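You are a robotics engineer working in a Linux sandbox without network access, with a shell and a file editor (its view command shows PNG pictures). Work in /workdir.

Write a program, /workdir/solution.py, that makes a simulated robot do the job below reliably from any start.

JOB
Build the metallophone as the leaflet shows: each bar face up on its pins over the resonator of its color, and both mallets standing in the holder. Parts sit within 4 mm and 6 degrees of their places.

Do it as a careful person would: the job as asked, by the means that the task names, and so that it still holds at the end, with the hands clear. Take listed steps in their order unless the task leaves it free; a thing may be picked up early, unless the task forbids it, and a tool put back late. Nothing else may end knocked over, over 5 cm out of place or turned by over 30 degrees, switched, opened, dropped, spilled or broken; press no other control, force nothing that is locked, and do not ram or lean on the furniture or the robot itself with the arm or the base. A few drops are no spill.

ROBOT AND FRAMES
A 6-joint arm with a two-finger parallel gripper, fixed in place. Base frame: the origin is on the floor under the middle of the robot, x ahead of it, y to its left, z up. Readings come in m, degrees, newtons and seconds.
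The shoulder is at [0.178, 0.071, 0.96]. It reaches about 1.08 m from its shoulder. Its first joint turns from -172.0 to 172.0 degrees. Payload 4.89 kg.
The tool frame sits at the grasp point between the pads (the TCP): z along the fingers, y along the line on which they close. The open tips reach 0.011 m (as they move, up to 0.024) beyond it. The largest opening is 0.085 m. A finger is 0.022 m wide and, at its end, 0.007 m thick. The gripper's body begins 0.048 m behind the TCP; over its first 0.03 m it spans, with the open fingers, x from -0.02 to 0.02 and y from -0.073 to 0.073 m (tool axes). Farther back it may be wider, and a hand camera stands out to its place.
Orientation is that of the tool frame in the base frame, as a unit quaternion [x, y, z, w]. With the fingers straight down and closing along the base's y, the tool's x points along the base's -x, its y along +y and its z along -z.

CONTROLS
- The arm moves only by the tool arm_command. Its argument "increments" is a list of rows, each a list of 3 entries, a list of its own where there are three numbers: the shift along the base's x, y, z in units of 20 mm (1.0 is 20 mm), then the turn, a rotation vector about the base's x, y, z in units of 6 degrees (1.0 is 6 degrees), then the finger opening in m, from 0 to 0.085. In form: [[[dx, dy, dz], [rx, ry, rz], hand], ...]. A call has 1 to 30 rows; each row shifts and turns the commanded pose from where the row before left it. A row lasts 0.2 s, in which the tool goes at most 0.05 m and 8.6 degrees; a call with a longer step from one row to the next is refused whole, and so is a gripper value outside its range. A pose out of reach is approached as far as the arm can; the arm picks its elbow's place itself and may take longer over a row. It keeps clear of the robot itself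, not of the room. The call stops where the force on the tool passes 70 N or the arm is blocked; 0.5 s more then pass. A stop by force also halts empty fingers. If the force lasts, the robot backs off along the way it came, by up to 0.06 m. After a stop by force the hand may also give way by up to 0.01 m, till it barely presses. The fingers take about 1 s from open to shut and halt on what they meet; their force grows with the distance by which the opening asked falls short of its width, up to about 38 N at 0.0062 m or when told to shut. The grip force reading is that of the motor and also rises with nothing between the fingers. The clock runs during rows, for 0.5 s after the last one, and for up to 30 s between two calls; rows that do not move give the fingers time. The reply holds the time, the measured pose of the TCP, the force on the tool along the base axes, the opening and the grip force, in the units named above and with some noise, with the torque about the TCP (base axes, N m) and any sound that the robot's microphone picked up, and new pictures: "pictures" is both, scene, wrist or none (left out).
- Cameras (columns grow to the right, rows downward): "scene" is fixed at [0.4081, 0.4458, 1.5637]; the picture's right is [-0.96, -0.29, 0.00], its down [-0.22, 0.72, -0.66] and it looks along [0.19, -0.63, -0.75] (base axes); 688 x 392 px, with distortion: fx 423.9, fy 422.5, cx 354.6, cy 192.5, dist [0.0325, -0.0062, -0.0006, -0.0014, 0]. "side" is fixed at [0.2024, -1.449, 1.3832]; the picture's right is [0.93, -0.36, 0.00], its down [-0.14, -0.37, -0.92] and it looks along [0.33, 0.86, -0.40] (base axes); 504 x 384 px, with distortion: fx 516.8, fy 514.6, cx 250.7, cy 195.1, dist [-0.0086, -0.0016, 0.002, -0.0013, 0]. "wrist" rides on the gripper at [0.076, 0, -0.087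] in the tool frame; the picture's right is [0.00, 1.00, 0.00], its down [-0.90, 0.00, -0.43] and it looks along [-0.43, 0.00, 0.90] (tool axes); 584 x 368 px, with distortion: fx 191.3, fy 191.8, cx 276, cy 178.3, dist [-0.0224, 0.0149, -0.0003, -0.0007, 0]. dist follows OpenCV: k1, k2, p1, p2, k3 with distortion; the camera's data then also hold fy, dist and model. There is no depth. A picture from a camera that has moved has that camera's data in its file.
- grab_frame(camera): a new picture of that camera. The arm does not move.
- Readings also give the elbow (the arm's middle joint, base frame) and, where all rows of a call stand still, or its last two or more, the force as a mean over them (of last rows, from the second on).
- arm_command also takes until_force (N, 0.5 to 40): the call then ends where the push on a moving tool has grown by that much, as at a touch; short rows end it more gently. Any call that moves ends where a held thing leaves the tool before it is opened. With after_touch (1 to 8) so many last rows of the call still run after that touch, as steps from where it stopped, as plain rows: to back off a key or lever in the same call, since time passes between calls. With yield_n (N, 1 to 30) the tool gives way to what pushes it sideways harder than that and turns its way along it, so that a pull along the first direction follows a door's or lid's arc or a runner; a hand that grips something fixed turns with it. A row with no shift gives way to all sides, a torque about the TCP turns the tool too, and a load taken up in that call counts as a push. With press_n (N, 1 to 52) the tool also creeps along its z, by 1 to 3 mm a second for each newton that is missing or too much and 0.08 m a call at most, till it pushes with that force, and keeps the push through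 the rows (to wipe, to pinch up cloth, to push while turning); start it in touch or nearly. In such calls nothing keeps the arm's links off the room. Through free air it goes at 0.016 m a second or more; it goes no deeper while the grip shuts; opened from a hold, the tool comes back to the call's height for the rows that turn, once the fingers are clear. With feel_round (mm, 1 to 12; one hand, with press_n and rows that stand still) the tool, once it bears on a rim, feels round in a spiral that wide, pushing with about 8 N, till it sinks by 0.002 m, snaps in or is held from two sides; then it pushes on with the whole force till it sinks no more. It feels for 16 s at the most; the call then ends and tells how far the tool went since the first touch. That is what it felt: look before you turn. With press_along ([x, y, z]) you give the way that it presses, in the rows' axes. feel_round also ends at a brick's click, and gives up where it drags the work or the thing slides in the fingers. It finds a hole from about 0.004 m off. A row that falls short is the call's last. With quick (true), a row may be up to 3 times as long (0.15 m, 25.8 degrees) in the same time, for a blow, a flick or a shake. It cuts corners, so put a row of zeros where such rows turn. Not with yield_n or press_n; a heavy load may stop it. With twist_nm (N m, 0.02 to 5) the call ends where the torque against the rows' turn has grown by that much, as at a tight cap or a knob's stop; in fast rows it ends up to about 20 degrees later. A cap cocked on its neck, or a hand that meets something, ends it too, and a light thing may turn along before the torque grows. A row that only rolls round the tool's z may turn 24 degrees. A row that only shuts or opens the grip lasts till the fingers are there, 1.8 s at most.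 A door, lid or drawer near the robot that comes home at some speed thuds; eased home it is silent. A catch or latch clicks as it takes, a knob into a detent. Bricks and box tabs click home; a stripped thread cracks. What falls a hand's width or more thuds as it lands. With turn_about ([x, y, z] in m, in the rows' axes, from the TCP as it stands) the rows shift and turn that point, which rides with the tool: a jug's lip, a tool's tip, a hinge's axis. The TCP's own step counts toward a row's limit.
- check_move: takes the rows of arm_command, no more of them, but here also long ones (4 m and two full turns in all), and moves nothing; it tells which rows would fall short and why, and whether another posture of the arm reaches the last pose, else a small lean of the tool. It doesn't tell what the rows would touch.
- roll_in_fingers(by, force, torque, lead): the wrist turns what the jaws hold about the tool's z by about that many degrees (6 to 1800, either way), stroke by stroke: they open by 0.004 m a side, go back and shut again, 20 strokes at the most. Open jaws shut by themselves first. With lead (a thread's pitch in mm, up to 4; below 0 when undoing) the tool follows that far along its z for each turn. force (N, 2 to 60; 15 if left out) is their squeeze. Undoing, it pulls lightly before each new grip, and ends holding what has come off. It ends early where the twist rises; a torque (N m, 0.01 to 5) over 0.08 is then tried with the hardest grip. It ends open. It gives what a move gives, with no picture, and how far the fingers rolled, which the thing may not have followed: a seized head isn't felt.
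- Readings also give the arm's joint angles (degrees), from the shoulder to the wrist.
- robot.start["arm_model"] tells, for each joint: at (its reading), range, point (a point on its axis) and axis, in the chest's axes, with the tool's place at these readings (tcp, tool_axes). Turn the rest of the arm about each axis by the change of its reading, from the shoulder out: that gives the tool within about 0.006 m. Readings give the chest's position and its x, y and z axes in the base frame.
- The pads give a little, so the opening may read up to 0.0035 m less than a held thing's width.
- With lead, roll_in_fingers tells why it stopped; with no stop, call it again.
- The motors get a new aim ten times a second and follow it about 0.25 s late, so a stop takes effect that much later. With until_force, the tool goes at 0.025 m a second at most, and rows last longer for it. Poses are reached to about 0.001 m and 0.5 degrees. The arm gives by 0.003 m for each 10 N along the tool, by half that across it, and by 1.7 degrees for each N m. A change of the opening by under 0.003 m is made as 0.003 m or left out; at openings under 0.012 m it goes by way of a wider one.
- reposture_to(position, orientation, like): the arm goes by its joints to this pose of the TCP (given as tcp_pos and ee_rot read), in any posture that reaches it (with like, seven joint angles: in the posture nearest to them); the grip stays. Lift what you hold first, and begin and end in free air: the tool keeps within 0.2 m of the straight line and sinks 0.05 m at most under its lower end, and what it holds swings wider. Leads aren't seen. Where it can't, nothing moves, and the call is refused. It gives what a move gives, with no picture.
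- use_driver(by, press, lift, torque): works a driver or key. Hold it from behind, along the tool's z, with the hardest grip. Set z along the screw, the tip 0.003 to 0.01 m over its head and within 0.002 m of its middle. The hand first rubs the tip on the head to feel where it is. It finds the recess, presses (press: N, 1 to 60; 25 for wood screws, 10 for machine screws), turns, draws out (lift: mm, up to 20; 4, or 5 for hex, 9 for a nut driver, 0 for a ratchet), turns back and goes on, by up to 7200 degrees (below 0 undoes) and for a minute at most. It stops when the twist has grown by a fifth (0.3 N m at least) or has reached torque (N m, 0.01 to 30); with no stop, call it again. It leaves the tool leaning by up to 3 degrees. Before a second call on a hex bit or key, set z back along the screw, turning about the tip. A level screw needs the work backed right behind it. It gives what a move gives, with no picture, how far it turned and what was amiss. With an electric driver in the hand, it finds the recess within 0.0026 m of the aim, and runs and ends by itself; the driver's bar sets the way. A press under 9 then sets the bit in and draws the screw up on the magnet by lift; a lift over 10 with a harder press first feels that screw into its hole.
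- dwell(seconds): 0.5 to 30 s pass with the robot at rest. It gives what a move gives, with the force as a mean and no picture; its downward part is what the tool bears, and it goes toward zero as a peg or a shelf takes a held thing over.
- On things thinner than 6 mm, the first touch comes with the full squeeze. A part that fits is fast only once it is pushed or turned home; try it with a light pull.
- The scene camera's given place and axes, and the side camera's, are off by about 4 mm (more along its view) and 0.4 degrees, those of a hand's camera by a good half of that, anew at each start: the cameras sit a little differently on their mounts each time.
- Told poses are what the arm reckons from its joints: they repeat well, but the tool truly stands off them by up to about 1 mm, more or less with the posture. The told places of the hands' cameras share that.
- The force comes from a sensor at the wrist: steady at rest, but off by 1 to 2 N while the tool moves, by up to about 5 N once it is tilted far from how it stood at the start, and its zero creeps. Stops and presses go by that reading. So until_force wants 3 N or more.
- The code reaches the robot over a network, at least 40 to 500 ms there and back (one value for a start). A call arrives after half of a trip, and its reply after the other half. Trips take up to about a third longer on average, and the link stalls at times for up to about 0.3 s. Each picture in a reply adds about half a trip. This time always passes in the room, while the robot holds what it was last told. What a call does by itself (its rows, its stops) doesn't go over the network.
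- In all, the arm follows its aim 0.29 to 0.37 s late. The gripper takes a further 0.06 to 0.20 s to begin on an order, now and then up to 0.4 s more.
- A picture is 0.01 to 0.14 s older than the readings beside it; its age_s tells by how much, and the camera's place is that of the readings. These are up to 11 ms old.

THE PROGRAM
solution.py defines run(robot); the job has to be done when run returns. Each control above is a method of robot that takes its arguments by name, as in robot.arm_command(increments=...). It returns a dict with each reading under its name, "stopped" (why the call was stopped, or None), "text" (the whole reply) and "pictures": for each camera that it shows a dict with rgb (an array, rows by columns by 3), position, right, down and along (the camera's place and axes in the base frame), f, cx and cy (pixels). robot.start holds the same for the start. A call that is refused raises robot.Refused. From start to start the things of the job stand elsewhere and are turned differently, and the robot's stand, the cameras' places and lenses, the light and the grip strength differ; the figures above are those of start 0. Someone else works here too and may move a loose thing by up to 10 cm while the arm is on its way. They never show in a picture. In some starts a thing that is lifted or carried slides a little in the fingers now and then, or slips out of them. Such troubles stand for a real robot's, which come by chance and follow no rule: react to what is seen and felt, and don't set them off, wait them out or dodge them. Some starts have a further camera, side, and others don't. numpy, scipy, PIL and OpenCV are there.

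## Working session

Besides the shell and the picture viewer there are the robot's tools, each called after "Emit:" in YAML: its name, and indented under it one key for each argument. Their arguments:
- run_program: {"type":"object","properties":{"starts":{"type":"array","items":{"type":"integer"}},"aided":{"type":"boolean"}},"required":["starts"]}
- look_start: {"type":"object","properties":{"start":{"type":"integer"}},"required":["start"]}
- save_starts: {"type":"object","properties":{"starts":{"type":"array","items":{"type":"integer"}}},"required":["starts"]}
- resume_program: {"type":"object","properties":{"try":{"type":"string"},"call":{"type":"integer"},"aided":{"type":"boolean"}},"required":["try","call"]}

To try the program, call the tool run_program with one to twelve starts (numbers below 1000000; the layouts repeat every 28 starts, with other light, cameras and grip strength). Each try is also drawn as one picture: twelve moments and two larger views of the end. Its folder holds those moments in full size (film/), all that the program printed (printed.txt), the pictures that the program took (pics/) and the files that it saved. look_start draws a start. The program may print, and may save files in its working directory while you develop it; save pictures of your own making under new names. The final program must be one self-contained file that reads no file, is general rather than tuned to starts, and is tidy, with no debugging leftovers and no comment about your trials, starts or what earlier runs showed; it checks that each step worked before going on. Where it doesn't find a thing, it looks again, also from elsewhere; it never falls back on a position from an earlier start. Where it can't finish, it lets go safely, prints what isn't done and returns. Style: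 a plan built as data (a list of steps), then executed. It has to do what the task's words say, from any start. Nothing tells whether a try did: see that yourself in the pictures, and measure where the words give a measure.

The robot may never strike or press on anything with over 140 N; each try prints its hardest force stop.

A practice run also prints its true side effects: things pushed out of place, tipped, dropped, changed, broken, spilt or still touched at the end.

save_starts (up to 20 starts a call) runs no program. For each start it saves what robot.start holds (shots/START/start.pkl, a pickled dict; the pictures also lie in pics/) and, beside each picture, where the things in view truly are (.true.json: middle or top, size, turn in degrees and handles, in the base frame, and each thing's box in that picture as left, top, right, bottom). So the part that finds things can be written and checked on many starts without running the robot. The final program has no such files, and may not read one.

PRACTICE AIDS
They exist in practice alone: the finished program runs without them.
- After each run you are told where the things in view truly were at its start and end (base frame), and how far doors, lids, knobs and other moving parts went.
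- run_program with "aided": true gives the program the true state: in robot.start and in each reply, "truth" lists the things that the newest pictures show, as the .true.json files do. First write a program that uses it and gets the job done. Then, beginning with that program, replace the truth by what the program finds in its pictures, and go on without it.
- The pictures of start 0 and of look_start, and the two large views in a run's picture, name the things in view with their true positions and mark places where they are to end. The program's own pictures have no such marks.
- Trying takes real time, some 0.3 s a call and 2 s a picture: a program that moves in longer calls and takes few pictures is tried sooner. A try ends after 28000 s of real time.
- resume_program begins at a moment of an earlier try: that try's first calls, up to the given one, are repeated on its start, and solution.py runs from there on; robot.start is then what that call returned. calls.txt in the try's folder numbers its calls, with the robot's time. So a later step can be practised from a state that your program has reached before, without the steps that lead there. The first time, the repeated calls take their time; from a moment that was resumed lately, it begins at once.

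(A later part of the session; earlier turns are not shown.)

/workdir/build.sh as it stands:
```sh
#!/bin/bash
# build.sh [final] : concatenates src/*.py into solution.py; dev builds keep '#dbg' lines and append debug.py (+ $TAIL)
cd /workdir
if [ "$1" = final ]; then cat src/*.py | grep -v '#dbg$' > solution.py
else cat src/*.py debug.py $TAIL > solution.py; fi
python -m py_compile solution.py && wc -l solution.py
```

```bash
cd /workdir && cat src/e_find.py src/f_arm.py src/g_bench.py
```

```text
# ---------------------------------------------------------------- finding things

def rate(shape, poses, views, others, blur):
    """How well the pictures' edges (to within blur) and colours bear out each of these poses, from 0 to 1."""
    stride = max(1, (len(shape.edges) + len(shape.flanks)) // (24 if blur > 4 * MM else 70)) | 1
    back, totals = inverse(poses), np.zeros((1 + len(shape.colours), 2, len(poses)))
    probes = apply(poses, shape.bounds[0] + np.outer((0, -0.6, 0.6), shape.bounds[1]))
    screens = [other for other in others if isinstance(other, Frame)]
    for view in views:
        eye = view.pose[:3, 3]
        seen = in_sight(view, None, probes.reshape(-1, 3), screens).reshape(-1, 3).mean(1, keepdims=True)
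        some = np.flatnonzero(seen)
        scale = view.focal[0] / np.linalg.norm(probes[some, :1] - eye, axis=2)
        edges = shape.outline(apply(back[some], [eye])[:, 0], stride)
        pixels = view.project(apply(poses[some], edges.places))
        along = view.project(apply(poses[some], edges.places + 1e-4 * edges.tangents)) - pixels
        ways = np.round(np.arctan2(along[..., 1], along[..., 0]) * 8 / np.pi).astype(int) % 8
        gaps = view.edge_gaps[(ways, *view.cells(pixels))] / np.maximum(blur * scale, 1.3)
        cues = [(1 / (1 + gaps ** 2), edges.weights * view.shows(pixels))]
        for colour, spots in shape.colours.items():
            pixels = view.project(apply(poses[some], spots))
            cues.append((view.likeness[colour][view.cells(pixels)], view.shows(pixels)))
        for total, (values, weights) in zip(totals, cues):
            weights = weights * scale * seen[some]
            total[:, some] += np.mean(weights * values, 1), weights.mean(1)
    shares = totals[:, 0] / (totals[:, 1] + 150)
    return shares[0] * (0.2 + 0.8 * shares[1:].min(0))


def lowest(shape, poses):
    return apply(poses, shape.skin)[..., 2].min(-1)


def along_edges(shape, stance, views, levels, random, count):
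    """Poses, with the underside between these levels, that lay a long edge onto a straight edge of a picture."""
    segments = [view.segments[view.shows(view.project(apply(view.pose, view.segments.mean(1))))] for view in views]
    rays = np.concatenate([some @ view.pose[:3, :3].T for view, some in zip(views, segments)])
    eyes = np.concatenate([np.tile(view.pose[:3, 3], (len(some), 1)) for view, some in zip(views, segments)])
    places, tangents = np.hsplit(np.r_[shape.edges[:, :6], shape.flanks[:, :6]], 2)
    places = random.choice(places[np.abs(tangents @ stance[0]) > 0.999], 6 * count) @ stance.T
    heights = random.uniform(*levels, len(places)) + places[:, 2] - lowest(shape, pose(rotation=stance))
    pick = random.integers(len(rays), size=len(places))
    rays, eyes = rays[pick], eyes[pick, None]
    ends = eyes + rays * (heights[:, None, None] - eyes[..., 2:]) / np.minimum(rays[..., 2:], -0.1)
    run = (ends[:, 1] - ends[:, 0]) * random.choice((-1, 1), (len(ends), 1))
    length = np.linalg.norm(run, axis=1) / shape.bounds[1].max()
    keep = (length < 2.1) & (length > random.uniform(0.1, 0.8, len(run))) & (rays[..., 2].max(1) < -0.1)
    yaw = axes_from(Z, run[keep])
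    return pose(ends[keep].mean(1) - (yaw @ places[keep, :, None])[..., 0], yaw @ stance)[:count]


def tube_guesses(shape, views, region, levels, others, random):
    """Poses of a tube that stands, lies or leans on something, where the pictures show most of its colour."""
    grid = np.array(list(product(*(np.arange(low, high, 5 * MM) for low, high in region[:2]), [0])))
    props = np.concatenate([apply(other.pose, other.shape.surface(random, 6000)) for other in others])
    props = random.permutation(props[(props[:, 2] > levels[0] + 15 * MM) & (props[:, 2] < levels[0] + 80 * MM)])
    props = np.resize(props, (40000, 3)) + random.normal(0, 8 * MM, (40000, 3))
    leaning = turn(Z, random.uniform(0, 360, len(props))) @ turn(X, random.uniform(25, 100, len(props)))
    lying = along_edges(shape, turn(Y, 90), views, levels, random, 12000)
    lying = lying @ pose(np.outer(random.normal(0, 12 * MM, len(lying)), Y))
    (colour, spots), = shape.colours.items()
    kept = []
    for poses in (pose(grid), pose(grid[::2], turn(X, 180)), pose(props, leaning), lying):
        poses = shifted(poses, np.outer(random.uniform(*levels, len(poses)) - lowest(shape, poses), Z))
        poses = poses[possible(shape, poses, region, others)]
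        pixels = [view.project(apply(poses, spots[::5])) for view in views]
        shares = [np.sum(view.likeness[colour][view.cells(at)] * view.shows(at), 1) for view, at in zip(views, pixels)]
        seen = [np.sum(view.shows(at), 1) for view, at in zip(views, pixels)]
        kept.append(poses[np.argsort(-np.sum(shares, 0) / (np.sum(seen, 0) + 2))[:12000 if colour == 'white' else 1500]])
    return np.concatenate(kept)


def possible(shape, poses, region, others, closely=False):
    """Which poses lie in the region and cut into none of the other things."""
    low, high = np.transpose(region)
    points = apply(poses, shape.core if closely else shape.core[::len(shape.core) // 6])
    good = np.all((points.mean(1) > low) & (points.mean(1) < high), 1) & (points[..., 2].min(1) > low[2])
    for other in others:
        depth = other.distance(points[good], 4 * MM)
        good[good] = np.mean(depth < 0, 1) < (0.08 if closely else 0.3)
    return good


def best_apart(shape, poses, apart, count):
    """The first of these poses, leaving out those that nearly repeat an earlier one."""
    middle, half = shape.bounds
    marks = apply(poses, middle + np.outer((-1, 1), half * (half == half.max())))
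    kept = []
    for k in range(len(poses)):
        if len(kept) < count and not np.any(np.linalg.norm(marks[kept] - marks[k], axis=2).max(1) < apart):
            kept.append(k)
    return poses[kept]


def support(body, views, others):
    """How well the pictures' edges confirm the body where it is, from 0 to 1."""
    share, count = agreement(body, views, others)
    return share * count / (count + 15)


def quality(body, views, others):
    """The same, counting its colours too."""
    shares = []
    for colour, spots in body.shape.colours.items():
        points = apply(body.pose, spots)
        values = [view.likeness[colour][view.cells(view.project(points[in_sight(view, body, points, others)]))]
                  for view in views]
        shares.append(np.mean(np.concatenate(values + [[0.3]])))
    return support(body, views, others) * min(0.45 + 0.75 * min(shares), 1)


def levelled(body):
    """The body's pose laid exactly into the stance that it is near, and its upward axis; None if there is none."""
    for up in [sign * stance[2] for stance in body.stances for sign in (1, -1)]:
        tilt = np.cross(body.pose[:3, :3] @ up, Z)
        if angle(body.pose[:3, :3] @ up, Z) < 20:
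            rotation = Rotation.from_rotvec(unit(tilt) * np.arcsin(np.linalg.norm(tilt))).as_matrix() @ body.pose[:3, :3]
            return pose(body.middle - rotation @ body.shape.bounds[0], rotation), np.abs(up)
    return None


def search(body, poses, views, region, others, random):
    """Refine these guesses of the body's pose and move it to the best; gives its quality there."""
    shape, (middle, half) = body.shape, body.shape.bounds
    levers = np.sqrt(half @ half - half ** 2)
    for blur, count in ((7 * MM, 60), (5 * MM, 30), (3.5 * MM, 16), (2.5 * MM, 8), (1.5 * MM, 4)):
        poses = poses[possible(shape, poses, region, others)]
        poses = poses[np.argsort(-rate(shape, poses, views, others, blur))[:800]]
        best = best_apart(shape, poses[possible(shape, poses, region, others, True)], 2.5 * blur, count)
        poses = np.repeat(best, 1600 // count, 0)
        steps = random.normal(0, 0.7 * blur, (len(poses), 6)) * (random.random((len(poses), 6)) < 0.5)
        turns = turn(unit(steps[:, 3:] / levers), np.degrees(np.linalg.norm(steps[:, 3:] / levers, axis=1)))
        poses = np.r_[best, poses @ pose(middle + steps[:, :3] * np.where(half > 3 * levers, 3, 1) - turns @ middle, turns)]
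    if not len(best):
        return 0.0
    results = [(0.0, None)]
    for view in views:
        view.leave_out([])
    for body.pose in np.r_[best, best[:1] @ pose(np.outer(body.repeats, X))]:
        fit({body: spreads(5, 8)}, views, others, (4, 2.5, 2))
        trials = [(quality(body, views, others), body.pose)]
        if levelled(body):
            body.pose, up = levelled(body)
            fit({body: spreads(5, 0.02 + 8 * up)}, views, others, (3, 2))
            trials.append((1.1 * quality(body, views, others), body.pose))
        results += [trial for trial in trials if possible(shape, trial[1][None], region, others, True)[0]]
    score, body.pose = max(results, key=lambda result: result[0])
    return score


# ---------------------------------------------------------------- moving the arm

LANDING, DRIFT = 0.3 * MM, 0.8 * MM  # how far a move ends from its aim, and how far the aim strays in a metre of moves


class Trouble(Exception):
    """A step went wrong in a way that a fresh look and another attempt may mend."""


class Arm:
    """The robot's controls in terms of tool poses, which are reckoned as the hand's camera reckons them.

    The robot takes only steps, so aim keeps an estimate of its commanded pose, with doubt as its variance.
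    """

    def __init__(self, robot):
        self.robot, self.reply = robot, robot.start
        self.opening = min(robot.start['gripper_width'], OPEN)
        self.mount, self.offset = np.eye(4), np.zeros(3)
        self.view(robot.start['pictures']['wrist'])
        self.aim, self.doubt = self.pose, LANDING ** 2

    @property
    def pose(self):
        return pose(self.reply['tcp_pos'] + self.offset, Rotation.from_quat(self.reply['ee_rot']).as_matrix())

    @property
    def width(self):
        return self.reply['gripper_width']

    def view(self, picture):
        view = View(picture, self.mount, min(self.width, OPEN))
        view.tool = view.told @ inverse(HAND_CAMERA)
        self.offset = view.tool[:3, 3] - self.reply['tcp_pos']
        dbg('picture', self, view, picture)  #dbg
        return view

    def _send(self, rows, **options):
        self.reply = self.robot.arm_command(increments=rows, **options)
        dbg('sent', self, rows, options)  #dbg
        return self.reply['stopped']

    def follow(self, way, **options):
        """Move through these poses; gives why the arm stopped short, or None."""
        for first in range(0, len(way), 30):
            poses = np.r_[[self.aim], way[first:first + 30]]
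            shifts = np.diff(poses[:, :3, 3], axis=0)
            turns = rotvec(poses[1:, :3, :3] @ np.swapaxes(poses[:-1, :3, :3], 1, 2))
            stopped = self._send([[(a / 0.02).tolist(), (b / 6).tolist(), self.opening] for a, b in zip(shifts, turns)], **options)
            here = self.pose[:3, 3]
            if stopped and 'until_force' in options:  # a touch leaves the aim on the way, as far along as the tool got
                along = np.sum((here - poses[:-1, :3, 3]) * shifts, 1) / (np.sum(shifts ** 2, 1) + 1e-12)
                points = poses[:-1, :3, 3] + np.clip(along, 0, 1)[:, None] * shifts
                row = np.linalg.norm(points - here, axis=1).argmin()
                self.aim = pose(points[row], poses[row + 1, :3, :3])
                return stopped
            if stopped or np.linalg.norm(here - poses[-1, :3, 3]) > 6 * MM:
                self.aim, self.doubt = self.pose, 4 * LANDING ** 2
                return stopped or 'it fell short'
            self.doubt += DRIFT ** 2 * np.linalg.norm(shifts, axis=1).sum()
            trust = self.doubt / (self.doubt + LANDING ** 2)
            dbg('   off', ((here - poses[-1, :3, 3]) * 1e3).round(1), rotvec(self.pose[:3, :3] @ poses[-1, :3, :3].T).round(2))  #dbg
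            self.aim, self.doubt = shifted(poses[-1], trust * (here - poses[-1, :3, 3])), (1 - trust) * self.doubt
        return None

    def go(self, *targets):
        """Move through free air by way of these poses, pausing at each so that no corner is cut."""
        legs = [sweep(a, b, 0.035) for a, b in zip((self.aim,) + targets, targets) if not np.allclose(a, b)]
        stopped = self.follow([tool for leg in legs for tool in [*leg, leg[-1]]][:-1])
        if stopped:
            raise Trouble(f'the arm stopped on its way ({stopped})')

    def feel(self, *legs, force=5.0):
        """Move slowly along legs, each a pose and a length of step; gives whether a touch ended the move early."""
        starts = [self.aim] + [target for target, _ in legs]
        way = np.concatenate([sweep(start, *leg) for start, leg in zip(starts, legs)])
        return self.follow(way, until_force=force) is not None

    def fingers(self, opening):
        self.opening = float(np.clip(opening, 0, OPEN))
        self._send([[[0, 0, 0], [0, 0, 0], self.opening]] * 2)

    def look(self):
        self._send([[[0, 0, 0], [0, 0, 0], self.opening]], pictures='wrist')
        return self.view(self.reply['pictures']['wrist'])


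# ---------------------------------------------------------------- the bench and what lies on it

WORKSPACE = ((0.3, 1.2), (-0.8, 0.6), (0.66, 1.1))
BENCH_HEIGHTS = (0.70, 0.80)
SURE, LIKELY, UNLIKELY = 0.66, 0.48, 0.27
SEATED = 3 * MM
VIEW_SLACK, MOUNT_SLACK = spreads(0.25, 0.04), spreads(3, 0.3)


class Bench:
    """What is known of the things on the table."""

    def __init__(self, parts):
        self.frame, self.mat, self.leaflet, self.parts = Frame(), Mat(), Leaflet(), parts
        self.level = None  # the height of the mat's top
        self.random = np.random.default_rng(0)

    def things(self, *but):
        return [thing for thing in [self.frame, self.mat, self.leaflet] + self.parts
                if thing.pose is not None and thing not in but]

    @property
    def built(self):
        return [self.frame] + [part for part in self.parts if part.seated]

    @property
    def missing(self):
        return [part for part in self.parts if part.pose is None]

    def region(self, middle, half):
        """The space over the table within half of this place."""
        heights = (self.level - (MAT_THICKNESS + 5) * MM, self.level + 0.25)
        return tuple((middle[k] - half[k], middle[k] + half[k]) for k in range(2)) + (heights,)

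    def find(self, body, views, least=LIKELY, region=None, raised=0.0):
        """Search these views for a body that lies on the table, the mat or what is raised this much above it."""
        body.pose, others = None, self.things(body)
        if body is self.frame:
            region, levels = region or WORKSPACE, BENCH_HEIGHTS
        else:
            region = region or self.region(self.frame.pose[:3, 3], (0.36, 0.56))
            levels = self.level + raised + np.array([-MAT_THICKNESS, 9 if isinstance(body, (Bar, Mallet)) else 1]) * MM
        for view in views:
            view.leave_out([part for part in others if isinstance(part, Part) and not part.seated])
        if isinstance(body, Tube):
            guesses = tube_guesses(body.shape, views, region, levels, others, self.random)
        else:
            guesses = np.concatenate([along_edges(body.shape, stance, views, levels, self.random, 16000)
                                      for stance in body.stances])
        score = search(body, guesses, views, region, others, self.random)
        dbg('find', body.name, round(score, 2), body.pose is not None and (body.middle - self.frame.pose[:3, 3]).round(4) * 1e3, body.pose is not None and angle(body.pose[:3, 2], Z).round(1))  #dbg
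        if score < least:
            body.pose = None
        elif body is self.frame:
            self.level = body.pose[2, 3]
        return body.pose is not None

    def find_missing(self, views, region=None, raised=0.0):
        """Search for the missing parts; the clear finds come first, as they rule out false ones."""
        for least in (SURE, SURE, (SURE + LIKELY) / 2, LIKELY):
            for part in sorted(self.missing, key=lambda part: [Bar, Rail, Mallet, Tube].index(type(part))):
                self.find(part, views, least, region, raised)

    def refind(self, body, views):
        """Search these views for a body that is within a centimetre or so of where it was."""
        guesses = body.pose @ nudge(self.random.normal(0, spreads(6, 1), (1500, 6)))
        return search(body, guesses, views, WORKSPACE, self.things(body), self.random)

    def calibrate(self, views):
        """Fit the things and the seat of the hand's camera to all these views at once."""
        things = self.things(self.leaflet)
        loose = {thing: spreads(4, 2) for thing in things}
        for thing in things:
            if levelled(thing) and (thing in (self.frame, self.mat) or angle(thing.pose[:3, :3] @ levelled(thing)[1], Z) % 179 < 1):
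                thing.pose, up = levelled(thing)
                loose[thing] = spreads(4, 0.02 + 2 * up)
        fit(loose, views, self.things(), (5, 3), mount=MOUNT_SLACK)
        fit(loose, views, self.things(), (2.5, 2), slack=VIEW_SLACK, mount=MOUNT_SLACK)
        self.level = self.frame.pose[2, 3]
        dbg('calibrated', mmdeg(views[0].mount), self.frame.pose[:3, 3])  #dbg

    def measure(self, part, view):
        """Correct the pose of a loose part from a close view; gives whether the view shows it there."""
        before, others, trials = part.pose, self.things(), []
        fit({part: spreads(1.5, 4)}, [view], others, (6, 4, 2.5, 2))
        trials.append((support(part, [view], others), part.pose))
        if levelled(part):
            up = levelled(part)[1]
            part.pose = shifted(levelled(part)[0], (apply(before, [part.shape.bounds[0]])[0] - part.middle) * Z)
            fit({part: spreads(5 - 4.5 * up, 0.02 + 8 * up)}, [view], others, (4, 2.5, 2))
            trials.append((1.05 * support(part, [view], others), part.pose))
        score, part.pose = max(trials, key=lambda trial: trial[0])
        dbg('measure', part.name, np.round([t[0] for t in trials], 2), mmdeg(inverse(before) @ part.pose))  #dbg
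        return score > LIKELY

    def forget_moved(self, views, place, distance):
        """Forget the loose parts near this place that the views should show but do not; gives whether there are any."""
        for part in self.things(self.mat, self.leaflet, *self.built):
            before, others = part.pose, self.things()
            if part.distance(place[None], distance)[0] < distance and agreement(part, views, others)[1] > 20:
                fit({part: spreads(2, 2)}, views, others, (3, 2))
                score = support(part, views, others)
                part.pose = before if score > UNLIKELY else None
                dbg('check', part.name, round(score, 2)) if score < 0.4 else 0  #dbg
        return bool(self.missing)

    def register(self, view, loose=None, pivots=None):
        """Move the frame and all that is seated on it to where this view shows them, and fit any loose bodies.

        Gives whether the view confirms them.
        """
        upright = pose(np.r_[self.frame.pose[:2, 3], self.level], axes_from(Z, self.frame.pose[:3, 0]))
        self.move_built(upright @ inverse(self.frame.pose))
        rigid, loose = {thing: spreads(0.001, 0.001) for thing in self.built}, loose or {}
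        fit(rigid, [view], self.things(), (5, 3), slack=spreads(1.5, 0.2))
        fit(rigid, [view], self.things(), (2, 1.5), slack=spreads(0.5, 0.1))
        self.move_built(view.told @ view.mount @ inverse(view.pose))
        view.slack = np.eye(4)
        if loose:
            fit(loose, [view], self.things(), (3, 2, 1.5), pivots=pivots)
        shares, counts = np.transpose([agreement(thing, [view], self.things()) for thing in self.built])
        dbg('register', mmdeg(inverse(upright) @ self.frame.pose), np.round([shares @ counts / counts.sum(), counts.sum()], 2))  #dbg
        return shares @ counts > 0.4 * (counts.sum() + 15)

    def move_built(self, motion):
        for thing in self.built:
            thing.pose = motion @ thing.pose

    def seat_of(self, part):
        """Where the part belongs; a bar follows the pins of the two rails."""
        seat = self.frame.pose @ part.seat
        if isinstance(part, Bar):
            pins = np.concatenate([apply(rail.pose, np.outer(Rail.PINS * MM, X) + FELT_TOP * MM * Z)
                                   for rail in self.parts if isinstance(rail, Rail)])
            ends = np.array([pins[np.linalg.norm(pins - key, axis=1).argmin()] for key in apply(seat, part.keys)])
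            seat = pose(ends.mean(0) + BAR_THICKNESS * MM * seat[:3, 2], axes_from(seat[:3, 2], ends[1] - ends[0]))
        return seat

    def sits(self, part, views):
        """Check whether these views show the part in its seat; if not, it counts as missing."""
        part.pose = seat = self.seat_of(part)
        fit({part: spreads(1, 1.5)}, views, self.things(), (3, 2, 1.5))
        miss = np.linalg.norm(apply(part.pose, part.keys) - apply(seat, part.keys), axis=1).max()
        part.seated = miss < SEATED and support(part, views, self.things()) > LIKELY
        dbg('verify', part.name, round(support(part, views, self.things()), 2), round(miss * 1e3, 1), mmdeg(inverse(seat) @ part.pose), part.seated)  #dbg
        part.pose = seat if part.seated else None
        if part.seated:
            fit({part: spreads((0.3, 0.3, 0.01), (0.01, 0.01, 0.2))}, views, self.things(), (2, 1.5))
        return part.seated
```

```bash
cd /workdir && cat src/h_plan.py src/i_job.py debug.py
```

```text
# ---------------------------------------------------------------- choosing grips and ways

STAND_OFF = 0.05
TRAVEL_HEIGHT = 0.1
DETOUR = 8.0  # the cost from which on it pays to look for a better way
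SPARES = 7 * MM, 4 * MM  # by how much each finger stands clear of a part, where there is room and where there is little

# The part is taken with grip.tools[take], and brought with grip.tools[leave] to a rest or, if that is None, its seat.
Carry = namedtuple('Carry', 'cost grip take leave rest drop')


def backed(tools, distance):
    return shifted(tools, -distance * tools[..., :3, 2])


def crowding(bench, middles, radii, obstacles):
    """A cost that grows as these sets of balls come near the obstacles or the table; infinite where they touch."""
    gaps = [middles[..., 2] - bench.level + MAT_THICKNESS * MM]
    gaps += [obstacle.distance(middles, radii + 0.02) for obstacle in obstacles]
    gaps = (np.array(gaps) - radii).min(-1)
    return np.where(gaps.min(0) > 0.5 * MM, np.sum(np.exp(-gaps / (4 * MM)) - np.exp(-5), 0), np.inf)


def access(bench, part, at, hold, spare=SPARES[1]):
    """For each variant of a grip, the cost of taking or leaving the part at this pose, or at each of these."""
    tools = at[..., None, :, :] @ hold.tools
    cost = np.where(np.isfinite(strain(shifted(backed(tools, STAND_OFF), 0.04 * Z))), strain(tools), np.inf)
    worst = np.zeros(cost.shape)
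    for distance in (0, 0.012, 0.03):
        able = np.isfinite(cost + worst)
        if able.any():
            balls = robot_balls(backed(tools[able], distance), hold.width + 2 * spare)
            worst[able] = np.maximum(worst[able], crowding(bench, *balls, bench.things(part)))
    return cost + worst + hold.cost / 2


def letting_go(bench, part, at, hold, longest):
    """For each variant of a grip, the cost of leaving the part at this pose or these, and how far above it is let go."""
    drops = np.arange(1.5 * MM, longest, 3.5 * MM)
    costs = np.array([access(bench, part, shifted(at, drop * Z), hold) + (drop / 0.012) ** 2 for drop in drops])
    return costs.min(0), drops[costs.argmin(0)]


def resting_poses(bench, part):
    """Poses in which the part can lie free on the strip of mat in front of the frame."""
    poses = []
    for rest, yaw in product(part.rests, range(0, 360, 30)):
        rotation = bench.frame.pose[:3, :3] @ turn(Z, yaw) @ rest
        places = apply(bench.frame.pose, list(product(np.arange(-0.2, -0.07, 0.015), np.arange(-0.16, 0.17, 0.04), [0])))
        some = pose(places - rotation @ part.shape.bounds[0], rotation)
        some = shifted(some, np.outer(bench.level - lowest(part.shape, some), Z))
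        points = apply(some, part.shape.skin[::3])
        inside = np.abs(apply(inverse(bench.mat.pose), points))[..., :2].max(1)
        room = np.min([thing.distance(points, 0.06).min(1) for thing in bench.things(part, bench.mat)], 0)
        room = np.minimum(room, 2 * (bench.mat.shape.bounds[1][1] - inside[:, 1]))
        room[inside[:, 0] > 0.24] = 0
        if room.max() > 6 * MM:
            poses.append(some[room.argmax()])
    return np.array(poses).reshape(-1, 4, 4)


def pair(hold, at, takes, goal, leaves):
    """The cheapest pair of variants to take and to leave a part with, counting the wrist's turn between them."""
    rolls = posture(at @ hold.tools).roll[:, None] - posture(goal @ hold.tools).roll
    costs = takes[:, None] + leaves + np.abs(rolls) / 900
    return (costs.min(), hold, *np.unravel_index(costs.argmin(), costs.shape))


def choose_carry(bench, part, takes):
    """The cheapest way to bring the part to its seat, or to a rest from which it can be taken there.

    takes lists the grips to choose from, each with what it costs to take the part with its variants.
    """
    takes = sorted([take for take in takes if np.isfinite(take[1]).any()], key=lambda take: take[1].min())
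    best, seat = Carry(np.inf, *[None] * 5), bench.seat_of(part)
    for hold, costs in takes:
        if hold.final and costs.min() < best.cost:
            leaves, drops = letting_go(bench, part, seat, hold, part.longest_drop)
            way = pair(hold, part.pose, costs, seat, leaves)
            best = min(best, Carry(*way, None, drops[way[3]]), key=lambda carry: carry.cost)
    if takes and best.cost > DETOUR:
        rests = resting_poses(bench, part)
        onward = np.full(len(rests), 2.0 * DETOUR)
        for hold in part.grips:
            costs = access(bench, part, rests, hold).min(1)
            if hold.final and hold.cost < AWKWARD and np.any(costs < onward):
                onward = np.minimum(onward, costs + letting_go(bench, part, seat, hold, part.longest_drop)[0].min())
        for hold, costs in takes[:12] if len(rests) else []:
            leaves, drops = letting_go(bench, part, rests, hold, 13 * MM)
            leaves += onward[:, None] + 1
            rest = leaves.min(1).argmin()
            way = pair(hold, part.pose, costs, rests[rest], leaves[rest])
            best = min(best, Carry(*way, rests[rest], drops[rest, way[3]]), key=lambda carry: carry.cost)
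    return best


def choose_take(bench, part):
    """The best carry for a loose part, and by how much each finger is to stand clear of it."""
    options = []
    for limit, spare in product((AWKWARD, np.inf), SPARES):
        takes = [(hold, access(bench, part, part.pose, hold, spare)) for hold in part.grips if hold.cost < limit]
        options.append((choose_carry(bench, part, takes), spare))
        if options[-1][0].cost < DETOUR:
            break
    return min(options, key=lambda option: option[0].cost - option[1] / (2 * MM))


def route(bench, start, end, opening, part=None):
    """Poses to pass from start to end: up, across at the lowest height that is clear of everything, and down."""
    held = np.zeros((0, 3)) if part is None else apply(inverse(start) @ part.pose, part.shape.skin[::2])
    routes = []
    for height in np.arange(TRAVEL_HEIGHT, 0.3, 0.02):
        corners = [shifted(tool, max(bench.level + height - min(apply(tool, np.r_[held, [0.024 * Z]])[:, 2]), 0) * Z)
                   for tool in (start, end)]
        way = sweep(*corners, 0.015)
        middles, radii = robot_balls(way, opening)
        balls = np.concatenate([middles, apply(way, held)], 1), np.r_[radii, np.zeros(len(held))] + 8 * MM
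        cost = crowding(bench, *balls, bench.things(part)).max() + (0 if np.isfinite(strain(way)).all() else 50)
        routes.append((min(cost, 100) + height, corners))
        if cost < 0.3:
            break
    return min(routes, key=lambda option: option[0])[1] + [end]


def viewpoint(bench, target, yaw, tilt, distance):
    """A tool pose from which the hand's camera looks at the target, leaning outward as far as the reach needs."""
    outward = unit(np.cross(target - SHOULDER, Z))
    for extra, farther in product(range(0, 46, 9), (0, 0.04, 0.08)):
        rotation = turn(outward, extra) @ turn(Z, yaw) @ tilted(tilt)
        tool = pose(target - rotation @ (HAND_CAMERA[:3, 3] + (distance + farther) * unit(Z - 0.14 * X)), rotation)
        if np.isfinite(strain(tool)) and posture(tool).span < 0.79:
            if bench.frame.pose is None or crowding(bench, *robot_balls(tool, OPEN), bench.things()) < 0.1:
                return tool
    return None


# ---------------------------------------------------------------- the job

# Looks of the hand's camera: the point looked at (mm), the tool's yaw and tilt, and the distance (mm).
# Overviews are given in the base frame, the others from the instrument's frame or from a part.
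OVERVIEWS = [((720, y, 750), 0, 0, 450) for y in (-150, 100, -400)]
SURVEY = [((-150, -350, 0), 0, 0, 250), ((10, -350, 0), 0, 20, 250), ((-170, -20, 0), 0, 25, 250),
          ((-150, 310, 0), 0, 0, 250), ((20, 310, 0), 0, 15, 250), ((0, 300, 0), 90, 20, 230),
          ((0, 60, 75), 90, 30, 200), ((110, -20, 0), 150, 0, 270), ((40, -340, 0), 150, 0, 250),
          ((-150, 0, 0), -90, 15, 230), ((0, -60, 75), -90, 25, 200)]
AROUND = [((0, 0, 0), -60, 10, 250), ((0, 0, 0), 0, 25, 250), ((0, 0, 0), 70, 10, 250), ((0, 0, 0), 140, 0, 250)]
INSPECTION = [((0, 80, 90), 0, 20, 200), ((0, -80, 90), 0, 20, 230), ((0, -200, 90), 60, 45, 260)]
ATTEMPTS = 6
PECKS = 0.8 * MM * np.array([0 * X, X, -X, Y, -Y])  # sideways offsets to try where a part catches
IN_HAND = spreads((1.5, 0.5, 1.0), (0.5, 2, 0.3))  # how far a part may sit off in the fingers, in the tool's axes


class Builder:
    """The steps of the job. While a part is held, hold is the grip on it and in_hand its pose in the tool's frame."""

    def __init__(self, robot, parts):
        self.arm, self.bench = Arm(robot), Bench(parts)
        self.room_views = [View(picture) for name, picture in robot.start['pictures'].items() if name != 'wrist']
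        self.hold = self.in_hand = None

    def travel(self, target, part=None):
        self.arm.go(*route(self.bench, self.arm.aim, target, self.arm.width, part))

    def looks(self, origin, places):
        views = []
        for point, yaw, tilt, distance in places:
            tool = viewpoint(self.bench, origin + np.multiply(point, MM), yaw, tilt, distance * MM)
            if tool is not None:
                self.arm.opening = OPEN
                self.travel(tool)
                views.append(self.arm.look())
        return views

    # ---- finding

    def survey(self):
        """Find the frame, what stands around it and the parts, and learn how the hand's camera sits."""
        bench, views = self.bench, [self.arm.look()]
        for point, yaw, tilt, distance in OVERVIEWS:
            self.arm.go(viewpoint(bench, np.multiply(point, MM), yaw, tilt, distance * MM))
            views.append(self.arm.look())
            if all(thing.pose is not None or bench.find(thing, views + self.room_views, 0.4)
                   for thing in (bench.frame, bench.leaflet, bench.mat)):
                break
        else:
            raise Trouble('the frame, its mat and the leaflet were not all found')
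        views += self.looks(bench.frame.pose[:3, 3], SURVEY)
        if bench.refind(bench.frame, views) < LIKELY:
            raise Trouble('the frame is not where it was first seen')
        bench.calibrate(views)
        bench.refind(bench.leaflet, views)
        bench.find_missing(views)
        bench.calibrate(views)

    def relocate(self, place, part):
        """Find the missing parts: first around this place, then all over the table, from new sides each time."""
        bench = self.bench
        place = np.r_[place[:2], bench.level]
        views = self.looks(place, AROUND)
        if part.pose is None:
            bench.sits(part, views)
        bench.forget_moved(views, place, 0.25)
        bench.find_missing(views, bench.region(place, (0.17, 0.17)))
        if bench.missing:
            views += self.looks(bench.frame.pose[:3, 3] + bench.random.uniform(-0.03, 0.03) * (X + Y), SURVEY)
            bench.forget_moved(views, place, np.inf)
            for raised in (0, 0.02, FRAME_TOP * MM, (FRAME_TOP + 20) * MM):
                bench.find_missing(views, raised=raised)

    # ---- handling

    def take(self, part, wary):
        """Look at the part from close by, grip it and check the grip; gives the planned carry."""
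        arm, bench = self.arm, self.bench
        for _ in range(3):
            carry, spare = choose_take(bench, part)
            if carry.grip is None:
                raise Trouble('no grip on it is in reach and clear of the other things')
            dbg('carry', part.name, round(carry.cost, 2), carry.take, carry.leave, carry.rest is not None, carry.drop, mmdeg(carry.grip.tools[0]))  #dbg
            planned = part.pose @ carry.grip.tools[carry.take]
            arm.opening = carry.grip.width + 2 * spare
            self.travel(backed(planned, STAND_OFF))
            view = arm.look()
            if not bench.measure(part, view):
                raise Trouble('it is not where it was')
            if wary and bench.forget_moved([view], part.middle, 0.13):
                raise Trouble('something near it has been moved')
            tool = part.pose @ carry.grip.tools[carry.take]
            if np.all(np.abs(step_of(inverse(planned) @ tool)) < spreads(4, 5)):
                break
        arm.feel((backed(tool, 0.04), 5 * MM), (backed(tool, 6 * MM), 5 * MM), (tool, 2 * MM))
        if np.linalg.norm(arm.pose[:3, 3] - tool[:3, 3]) > 3 * MM:
            raise Trouble('the fingers met something on their way to it')
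        arm.fingers(0)
        self.hold = carry.grip
        off = step_of(inverse(arm.pose) @ tool) * [1, 0, 1, 0, 1, 0]
        self.in_hand = nudge(off) @ inverse(carry.grip.tools[carry.take])
        self.check_grip()
        return carry

    def check_grip(self):
        if not -4.5 * MM < self.arm.width - self.hold.width < 2.5 * MM or self.arm.width < 0.8 * MM:
            self.hold = None
            raise Trouble('the fingers do not hold it as they should')

    def watch(self, part):
        """Measure how the held part sits in the fingers and where the frame stands; gives whether it has slid."""
        arm, bench, before = self.arm, self.bench, self.in_hand
        view = arm.look()
        self.check_grip()
        expected, pivots, trials = view.tool @ before, {part: inverse(before)}, []
        guesses = view.tool @ nudge(bench.random.normal(0, spreads((5, 0.3, 5), (0.5, 7, 0.5)), (3000, 6))) @ before
        guesses = best_apart(part.shape, guesses[np.argsort(-rate(part.shape, guesses, [view], [], 1.5 * MM))[:60]], 2 * MM, 5)
        for part.pose in [expected, *guesses]:
            fit({part: IN_HAND}, [view], bench.things(), (4, 2.5, 2), pivots=pivots)
            trials.append((support(part, [view], bench.things()) * (1 if trials else 1.15), part.pose))
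        score, part.pose = max(trials, key=lambda trial: trial[0])
        if not bench.register(view, {part: IN_HAND}, pivots):
            raise Trouble('the frame is not where it was')
        self.in_hand = inverse(view.tool) @ part.pose
        slide = step_of(self.in_hand @ inverse(before))
        dbg('watch', np.round([t[0] for t in trials], 2), mmdeg(nudge(slide)), 'keys', ((apply(part.pose, part.keys) - apply(bench.seat_of(part), part.keys)) * 1e3).round(2).tolist())  #dbg
        if score < UNLIKELY:
            raise Trouble('it cannot be made out in the fingers')
        return np.any(np.abs(slide) > spreads(2.5, 3))

    def bring(self, part, goal, carry):
        """Carry the held part to a goal pose, in the way round that the carry has chosen."""
        part.pose = self.arm.aim @ self.in_hand
        self.in_hand = self.in_hand @ carry.grip.tools[carry.take] @ inverse(carry.grip.tools[carry.leave])
        self.travel(goal @ inverse(self.in_hand), part)
        part.pose = self.arm.pose @ self.in_hand

    def replan(self, part, final=True):
        """The best carry for the part as it now sits in the fingers."""
        turns = self.hold.tools @ inverse(self.hold.tools[0])
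        hold = Grip(turns @ inverse(self.in_hand), self.hold.width, 0, final and self.hold.final)
        part.pose = self.arm.pose @ self.in_hand
        return choose_carry(self.bench, part, [(hold, np.r_[0, np.full(len(turns) - 1, np.inf)])])

    def insert(self, part, drop):
        """Lower the held part into its seat until it is at most drop above it; gives whether it went in."""
        arm, bench = self.arm, self.bench

        def tool(height):
            return shifted(bench.seat_of(part), height * Z) @ inverse(self.in_hand)

        def height():
            return np.mean(apply(arm.pose @ self.in_hand, part.keys) - apply(bench.seat_of(part), part.keys), 0)[2]

        def aimed(level):
            """The aim that brings the keys straight over their places, given how the hand is really turned."""
            gap = np.mean(apply(bench.seat_of(part), part.keys) - apply(arm.pose @ self.in_hand, part.keys), 0)
            return pose(arm.pose[:3, 3] + gap + level * Z, arm.aim[:3, :3])

        for _ in range(3):
            arm.feel((tool(part.entry + 5 * MM), 5 * MM))
            if self.watch(part):
                return False
            middle = aimed(0)
            for offset in PECKS @ axes_from(Z, arm.aim[:3, 0] + arm.aim[:3, 2]).T:
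                line, start = shifted(middle, offset), min(height() + 2 * MM, part.entry + 3 * MM)
                arm.feel((shifted(line, start * Z), 1.5 * MM), (shifted(line, max(start - 10 * MM, drop) * Z), 1.5 * MM),
                         (shifted(line, drop * Z), 4 * MM), force=10)
                pushed = (arm.pose[:3, 3] - line[:3, 3]) * (X + Y)
                dbg('insert', round(height() * 1e3, 1), round(part.entry * 1e3), round(drop * 1e3, 1), (pushed * 1e3).round(1), ((apply(arm.pose @ self.in_hand, part.keys) - apply(bench.seat_of(part), part.keys)) * 1e3).round(1).tolist(), arm.reply['ft_force'], (arm.aim[:3, 0]).round(1))  #dbg
                self.check_grip()
                if height() < drop + 3 * MM:
                    return True
                if height() > part.entry - 1.5 * MM:
                    break
                if np.linalg.norm(pushed) > 0.8 * MM:  # a lead-in pushes toward the middle
                    middle = shifted(middle, pushed)
            arm.go(shifted(arm.aim, (part.entry + 12 * MM - height()) * Z))
        raise Trouble('it does not go into its place')

    def release(self, part):
        arm = self.arm
        part.pose = arm.pose @ self.in_hand
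        arm.fingers(self.hold.width + 8 * MM)
        self.hold = None
        arm.go(backed(arm.aim, STAND_OFF))

    def set_down(self, part, carry):
        """Lay the held part on the mat."""
        self.bring(part, shifted(carry.rest, (0.02 + carry.drop) * Z), carry)
        self.check_grip()
        self.arm.feel((shifted(self.arm.aim, -0.015 * Z), 4 * MM), (shifted(self.arm.aim, -0.02 * Z), 1.5 * MM), force=4)
        self.release(part)

    def deliver(self, part, carry):
        """Put the held part into its seat, or down where it can be taken better."""
        for _ in range(4):
            if carry.grip is None:
                break
            if carry.rest is not None:
                return self.set_down(part, carry)
            self.bring(part, shifted(self.bench.seat_of(part), (part.entry + 0.025) * Z), carry)
            if not self.watch(part) and self.insert(part, carry.drop):
                self.release(part)
                return self.verify(part)
            carry = self.replan(part)
        raise Trouble('it keeps sliding in the fingers')

    def verify(self, part):
        """Look whether the part that was just let go sits in its place."""
        view, part.pose = self.arm.look(), self.bench.seat_of(part)
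        self.bench.register(view)
        if not self.bench.sits(part, [view]):
            raise Trouble('it does not sit in its place')

    def clear_hand(self, part):
        """Put down whatever is held, and lift the open hand clear."""
        arm = self.arm
        arm.aim = arm.pose
        if self.hold is not None and arm.width > 0.5 * self.hold.width:
            carry = self.replan(part, final=False)
            if carry.grip is not None:
                return self.set_down(part, carry)
            arm.feel((shifted(arm.aim, (self.bench.level - arm.aim[2, 3]) * Z), 4 * MM))
        self.hold = None
        arm.fingers(max(arm.opening, arm.width + 8 * MM))
        arm.go(backed(arm.aim, 0.03))

    # ---- steps

    def install(self, part):
        """Bring one part to its place, looking and trying again where something goes wrong."""
        bench, place, problem = self.bench, self.bench.frame.pose[:3, 3], 'it was not found'
        for _ in range(ATTEMPTS):
            try:
                wary = not bench.missing
                if bench.missing:
                    self.relocate(place, part)
                if part.pose is not None and not part.seated:
                    self.deliver(part, self.take(part, wary))
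                if part.seated:
                    return
            except Trouble as trouble:
                dbg('TROUBLE', part.name, trouble)  #dbg
                problem = str(trouble)
                if self.hold is not None or 'near it' not in problem:
                    self.clear_hand(part)
                    part.pose = None
                place = self.arm.pose[:3, 3]
        raise Trouble(problem)

    def inspect(self):
        """Look over the finished instrument."""
        bench = self.bench
        views = self.looks(bench.frame.pose[:3, 3], INSPECTION)
        for part in bench.parts:
            bench.sits(part, views)


def run(robot):
    parts = [*map(Tube, range(8)), Rail(1), Rail(-1), *map(Bar, range(8)), Mallet(1), Mallet(-1)]
    builder = Builder(robot, parts)
    plan = [('find the parts', builder.survey)]
    plan += [(f'fit the {part.name}', partial(builder.install, part)) for part in parts]
    plan += [('inspect the instrument', builder.inspect)]
    for number, (name, step) in enumerate(plan):
        dbg('STEP', name)  #dbg
        try:
            step()
        except (Trouble, robot.Refused) as trouble:
            print(f'Could not {name}: {trouble}. Not done: {", ".join(name for name, _ in plan[number:])}.')
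            return
    print('The metallophone is built.')


import pickle, time
np.set_printoptions(precision=4, suppress=True, linewidth=200)
_N = [0, 0]
def log(*a):
    with open('log.txt', 'a') as f: print(*a, file=f)
def mmdeg(T): return np.round(step_of(T) * [1e3, 1e3, 1e3, 57.296, 57.296, 57.296], 2)
def dbg(what, *a):
    if what == 'picture':
        arm, view, picture = a
        c = dict(picture); c['w'] = min(arm.width, OPEN); c['mount'] = arm.mount.copy(); c['truth'] = arm.reply.get('truth')
        view.n = _N[0]
        pickle.dump(c, open(f'shot_{_N[0]:03d}_{_N[0]}.pkl', 'wb')); _N[0] += 1
    elif what == 'sent':
        arm, rows, o = a; r = arm.reply; _N[1] += 1
        log(f"   c{_N[1]} t={r['time_s']:.1f} n={len(rows)} p={np.round(arm.pose[:3,3]*1e3,1)} f={r['ft_force']} w={r['gripper_width']*1e3:.1f} g={r['grasp_force']}", o or '', r['stopped'] or '', r.get('sound') or '', f'pic{_N[0]}' if 'pictures' in o else '')
    else:
        log(what, *a)
```

View /workdir/start0/pics/000_scene.png

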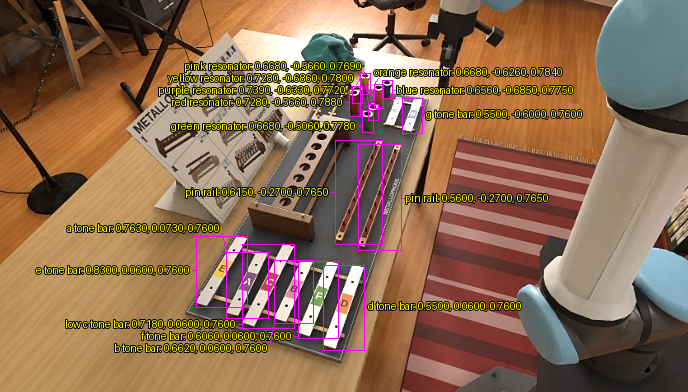

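```bash
cd /workdir && TAIL= ./build.sh && cat v/p1.py && ls runs
```

```text
1561 solution.py
import sys,time; sys.path.insert(0,'.')
from dev import *
import os
def mk():
    return [Tube(i) for i in range(8)]+[Rail(1),Rail(-1)]+[Bar(i) for i in range(8)]+[Mallet(1),Mallet(-1)]
def run(r):
    P,mount=pickle.load(open(f'v/fd_{r}.pkl','rb')); parts=mk(); b=Bench(parts)
    for t in [b.frame,b.mat,b.leaflet]+parts: t.pose=P.get(t.name)
    b.frame.pose[2,3]-=.001; b.level=b.frame.pose[2,3]; out=r+': '; t0=time.time()
    for p in parts:
        for k in range(3):
            if p.pose is None: out+=f'| {p.name} none '; break
            c,sp=choose_take(b,p)
            if c.grip is None: out+=f'| {p.name} INFEASIBLE '; break
            goal=b.seat_of(p) if c.rest is None else c.rest
            t1,t2=p.pose@c.grip.tools[c.take],goal@c.grip.tools[c.leave]
            if c.cost>2.2 or k: out+=f'| {p.name[:8]} {c.cost:.1f} t{angle(t1[:3,2],-Z):.0f}>{angle(t2[:3,2],-Z):.0f} '+(f'd{c.drop*1e3:.0f} ' if c.rest is None else f'REST{c.drop*1e3:.0f} ')+(f'g{c.grip.cost:.1f} ' if c.grip.cost>.9 else '')+('tight ' if sp<.005 else '')
            if c.rest is None: break
            p.pose=c.rest
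        p.pose=b.seat_of(p); p.seated=True
    print(out,f'{time.time()-t0:.0f}s',flush=True)
from multiprocessing import Pool
R=[r[3:-4] for r in sorted(os.listdir('v')) if any(r.startswith('fd_'+a) for a in sys.argv[1:])]
with Pool(2) as p: p.map(run,R,1)
002_start1
004_start0
005_start17
005_start3
006_start13
006_start14
006_start18
006_start19
006_start22
006_start25
006_start27
006_start28
006_start29
006_start38
006_start4
006_start48
007_start13
007_start18
007_start20
007_start23
007_start38
007_start9
008_start3
009_start3
010_start3
011_start3
012_start3
```

Emit:
run_program:
  starts: [3,0,25,9]
  aided: true

```text
start 3: the program ran to its end; ended at 656 s after 276 calls; force stops 0; side effects: chime bar5 is still touched; picture: runs/013_start3/film.png
truly, at the start (base frame, m): pin rail middle [0.66, -0.12, 0.765], turned -90.0 degrees; pin rail middle [0.715, -0.12, 0.765], turned -90.0 degrees; low c tone bar middle [0.818, 0.21, 0.76], turned -90.0 degrees; red resonator middle [0.828, -0.416, 0.788], turned -90.0 degrees; d tone bar middle [0.65, 0.21, 0.76], turned -90.0 degrees; orange resonator middle [0.768, -0.476, 0.784], turned -90.0 degrees; e tone bar middle [0.93, 0.21, 0.76], turned -90.0 degrees; yellow resonator middle [0.828, -0.536, 0.78], turned -90.0 degrees; f tone bar middle [0.706, 0.21, 0.76], turned -90.0 degrees; green resonator middle [0.768, -0.356, 0.778], turned -90.0 degrees; g tone bar middle [0.65, -0.45, 0.76], turned -90.0 degrees; blue resonator middle [0.768, -0.536, 0.775], turned -90.0 degrees; a tone bar middle [0.874, 0.21, 0.76], turned -90.0 degrees; purple resonator middle [0.828, -0.476, 0.772], turned -90.0 degrees; b tone bar middle [0.762, 0.21, 0.76], turned -90.0 degrees;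 pink resonator middle [0.768, -0.416, 0.769], turned -90.0 degrees
truly, at the end (base frame, m): pin rail middle [0.805, -0.102, 0.842], turned -87.0 degrees; pin rail middle [0.897, -0.102, 0.842], turned -93.0 degrees; low c tone bar middle [0.851, 0.038, 0.846], turned 180.0 degrees; red resonator middle [0.85, 0.038, 0.798], turned -63.0 degrees; d tone bar middle [0.85, -0.002, 0.846], turned -180.0 degrees; orange resonator middle [0.849, -0.003, 0.802], turned -71.0 degrees; e tone bar middle [0.851, -0.041, 0.846], turned 0.0 degrees; yellow resonator middle [0.85, -0.043, 0.806], turned -128.0 degrees; f tone bar middle [0.85, -0.08, 0.858], turned -179.0 degrees; green resonator middle [0.851, -0.082, 0.808], turned -78.0 degrees; g tone bar middle [0.852, -0.122, 0.846], turned 0.0 degrees; blue resonator middle [0.85, -0.123, 0.811], turned -94.0 degrees; a tone bar middle [0.709, -0.103, 0.801], turned -177.0 degrees; purple resonator middle [0.85, -0.163, 0.814], turned -92.0 degrees; b tone bar middle [0.762, 0.21, 0.76], turned -90.0 degrees; pink resonator middle [0.851, -0.202, 0.817], turned -73.0 degrees
Could not fit the A bar: the arm stopped on its way (it fell short). Not done: fit the A bar, fit the B bar, fit the high C bar, fit the far mallet, fit the near mallet, inspect the instrument.

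start 0: the program ran to its end; ended at 751 s after 313 calls; force stops 0; side effects: chime bar0 is still touched; picture: runs/013_start0/film.png
truly, at the start (base frame, m): pin rail middle [0.56, -0.27, 0.765], turned -90.0 degrees; pin rail middle [0.615, -0.27, 0.765], turned -90.0 degrees; low c tone bar middle [0.718, 0.06, 0.76], turned -90.0 degrees; red resonator middle [0.728, -0.566, 0.788], turned -90.0 degrees; d tone bar middle [0.55, 0.06, 0.76], turned -90.0 degrees; orange resonator middle [0.668, -0.626, 0.784], turned -90.0 degrees; e tone bar middle [0.83, 0.06, 0.76], turned -90.0 degrees; yellow resonator middle [0.728, -0.686, 0.78], turned -90.0 degrees; f tone bar middle [0.606, 0.06, 0.76], turned -90.0 degrees; green resonator middle [0.668, -0.506, 0.778], turned -90.0 degrees; g tone bar middle [0.55, -0.6, 0.76], turned -90.0 degrees; blue resonator middle [0.656, -0.685, 0.775], turned -157.0 degrees; a tone bar middle [0.763, 0.073, 0.76], turned -87.0 degrees; purple resonator middle [0.739, -0.633, 0.772], turned -125.0 degrees; b tone bar middle [0.662, 0.06, 0.76], turned -90.0 degrees; pink resonator middle [0.668, -0.566, 0.769], turned -90.0 degrees
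truly, at the end (base frame, m): pin rail middle [0.706, -0.252, 0.843], turned -87.0 degrees; pin rail middle [0.797, -0.252, 0.841], turned -93.0 degrees; low c tone bar middle [0.637, -0.31, 0.808], turned -149.0 degrees; red resonator middle [0.75, -0.112, 0.798], turned -66.0 degrees; d tone bar middle [0.55, 0.06, 0.76], turned -90.0 degrees; orange resonator middle [0.75, -0.152, 0.802], turned -67.0 degrees; e tone bar middle [0.83, 0.06, 0.76], turned -90.0 degrees; yellow resonator middle [0.75, -0.193, 0.806], turned -123.0 degrees; f tone bar middle [0.606, 0.06, 0.76], turned -90.0 degrees; green resonator middle [0.751, -0.232, 0.808], turned -76.0 degrees; g tone bar middle [0.55, -0.6, 0.76], turned -90.0 degrees; blue resonator middle [0.75, -0.272, 0.811], turned -168.0 degrees; a tone bar middle [0.763, 0.073, 0.76], turned -87.0 degrees; purple resonator middle [0.751, -0.312, 0.814], turned -146.0 degrees; b tone bar middle [0.662, 0.06, 0.76], turned -90.0 degrees; pink resonator middle [0.75, -0.353, 0.817], turned -80.0 degrees
Could not fit the low C bar: the arm stopped on its way (it fell short). Not done: fit the low C bar, fit the D bar, fit the E bar, fit the F bar, fit the G bar, fit the A bar, fit the B bar, fit the high C bar, fit the far mallet, fit the near mallet, inspect the instrument.

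start 25: the program ran to its end; ended at 914 s after 343 calls; force stops 0; side effects: none; picture: runs/013_start25/film.png
truly, at the start (base frame, m): pin rail middle [0.543, -0.182, 0.748], turned -90.0 degrees; pin rail middle [0.665, -0.22, 0.765], turned -90.0 degrees; low c tone bar middle [0.768, 0.11, 0.76], turned -90.0 degrees; red resonator middle [0.683, -0.448, 0.788], turned -88.0 degrees; d tone bar middle [0.6, 0.11, 0.76], turned -90.0 degrees; orange resonator middle [0.718, -0.576, 0.784], turned -90.0 degrees; e tone bar middle [0.88, 0.11, 0.76], turned -90.0 degrees; yellow resonator middle [0.94, -0.37, 0.769], turned 136.0 degrees; f tone bar middle [0.656, 0.11, 0.76], turned -90.0 degrees; green resonator middle [0.596, -0.432, 0.778], turned 114.0 degrees; g tone bar middle [0.6, -0.55, 0.76], turned -90.0 degrees; blue resonator middle [0.718, -0.636, 0.775], turned -90.0 degrees; a tone bar middle [0.824, 0.11, 0.76], turned -90.0 degrees; purple resonator middle [0.772, -0.544, 0.772], turned 78.0 degrees; b tone bar middle [0.712, 0.11, 0.76], turned -90.0 degrees; pink resonator middle [0.718, -0.499, 0.769], turned 176.0 degrees
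truly, at the end (base frame, m): pin rail middle [0.753, -0.202, 0.841], turned 93.0 degrees; pin rail middle [0.846, -0.202, 0.841], turned -93.0 degrees; low c tone bar middle [0.799, -0.063, 0.846], turned 180.0 degrees; red resonator middle [0.801, -0.063, 0.798], turned -49.0 degrees; d tone bar middle [0.799, -0.102, 0.846], turned -180.0 degrees; orange resonator middle [0.8, -0.102, 0.802], turned -78.0 degrees; e tone bar middle [0.799, -0.142, 0.846], turned 180.0 degrees; yellow resonator middle [0.799, -0.142, 0.806], turned 176.0 degrees; f tone bar middle [0.658, -0.353, 0.753], turned 179.0 degrees; green resonator middle [0.8, -0.183, 0.808], turned 129.0 degrees; g tone bar middle [0.6, -0.55, 0.76], turned -90.0 degrees; blue resonator middle [0.801, -0.222, 0.811], turned -109.0 degrees; a tone bar middle [0.824, 0.11, 0.76], turned -90.0 degrees; purple resonator middle [0.8, -0.262, 0.814], turned 42.0 degrees; b tone bar middle [0.714, 0.11, 0.76], turned -88.0 degrees; pink resonator middle [0.8, -0.301, 0.817], turned -169.0 degrees
Could not fit the F bar: it is not where it was. Not done: fit the F bar, fit the G bar, fit the A bar, fit the B bar, fit the high C bar, fit the far mallet, fit the near mallet, inspect the instrument.

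start 9: the program ran to its end; ended at 694 s after 265 calls; force stops 0; side effects: none; picture: runs/013_start9/film.png
truly, at the start (base frame, m): pin rail middle [0.66, -0.12, 0.765], turned -90.0 degrees; pin rail middle [0.715, -0.12, 0.765], turned -90.0 degrees; low c tone bar middle [0.818, 0.21, 0.76], turned -90.0 degrees; red resonator middle [0.957, -0.17, 0.788], turned 92.0 degrees; d tone bar middle [0.65, 0.21, 0.76], turned -90.0 degrees; orange resonator middle [0.768, -0.476, 0.784], turned -90.0 degrees; e tone bar middle [0.93, 0.21, 0.76], turned -90.0 degrees; yellow resonator middle [0.828, -0.536, 0.78], turned -90.0 degrees; f tone bar middle [0.706, 0.21, 0.76], turned -90.0 degrees; green resonator middle [0.768, -0.356, 0.778], turned -90.0 degrees; g tone bar middle [0.666, -0.402, 0.759], turned 90.0 degrees; blue resonator middle [0.768, -0.536, 0.775], turned -90.0 degrees; a tone bar middle [0.874, 0.21, 0.76], turned -90.0 degrees; purple resonator middle [0.828, -0.476, 0.772], turned -90.0 degrees; b tone bar middle [0.762, 0.21, 0.76], turned -90.0 degrees; pink resonator middle [0.71, -0.549, 0.769], turned -89.0 degrees
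truly, at the end (base frame, m): pin rail middle [0.804, -0.102, 0.841], turned -87.0 degrees; pin rail middle [0.896, -0.102, 0.841], turned -93.0 degrees; low c tone bar middle [0.85, 0.038, 0.846], turned -179.0 degrees; red resonator middle [0.85, 0.037, 0.798], turned 100.0 degrees; d tone bar middle [0.85, -0.003, 0.846], turned -179.0 degrees; orange resonator middle [0.85, -0.002, 0.802], turned -55.0 degrees; e tone bar middle [0.849, -0.043, 0.846], turned 0.0 degrees; yellow resonator middle [0.85, -0.043, 0.806], turned -109.0 degrees; f tone bar middle [0.85, -0.082, 0.846], turned -179.0 degrees; green resonator middle [0.85, -0.082, 0.808], turned -75.0 degrees; g tone bar middle [0.849, -0.123, 0.846], turned -180.0 degrees; blue resonator middle [0.85, -0.123, 0.811], turned -86.0 degrees; a tone bar middle [0.711, -0.255, 0.753], turned -152.0 degrees; purple resonator middle [0.85, -0.163, 0.814], turned -109.0 degrees; b tone bar middle [0.762, 0.21, 0.76], turned -90.0 degrees; pink resonator middle [0.85, -0.203, 0.817], turned -79.0 degrees
Could not fit the A bar: it was not found. Not done: fit the A bar, fit the B bar, fit the high C bar, fit the far mallet, fit the near mallet, inspect the instrument.
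```

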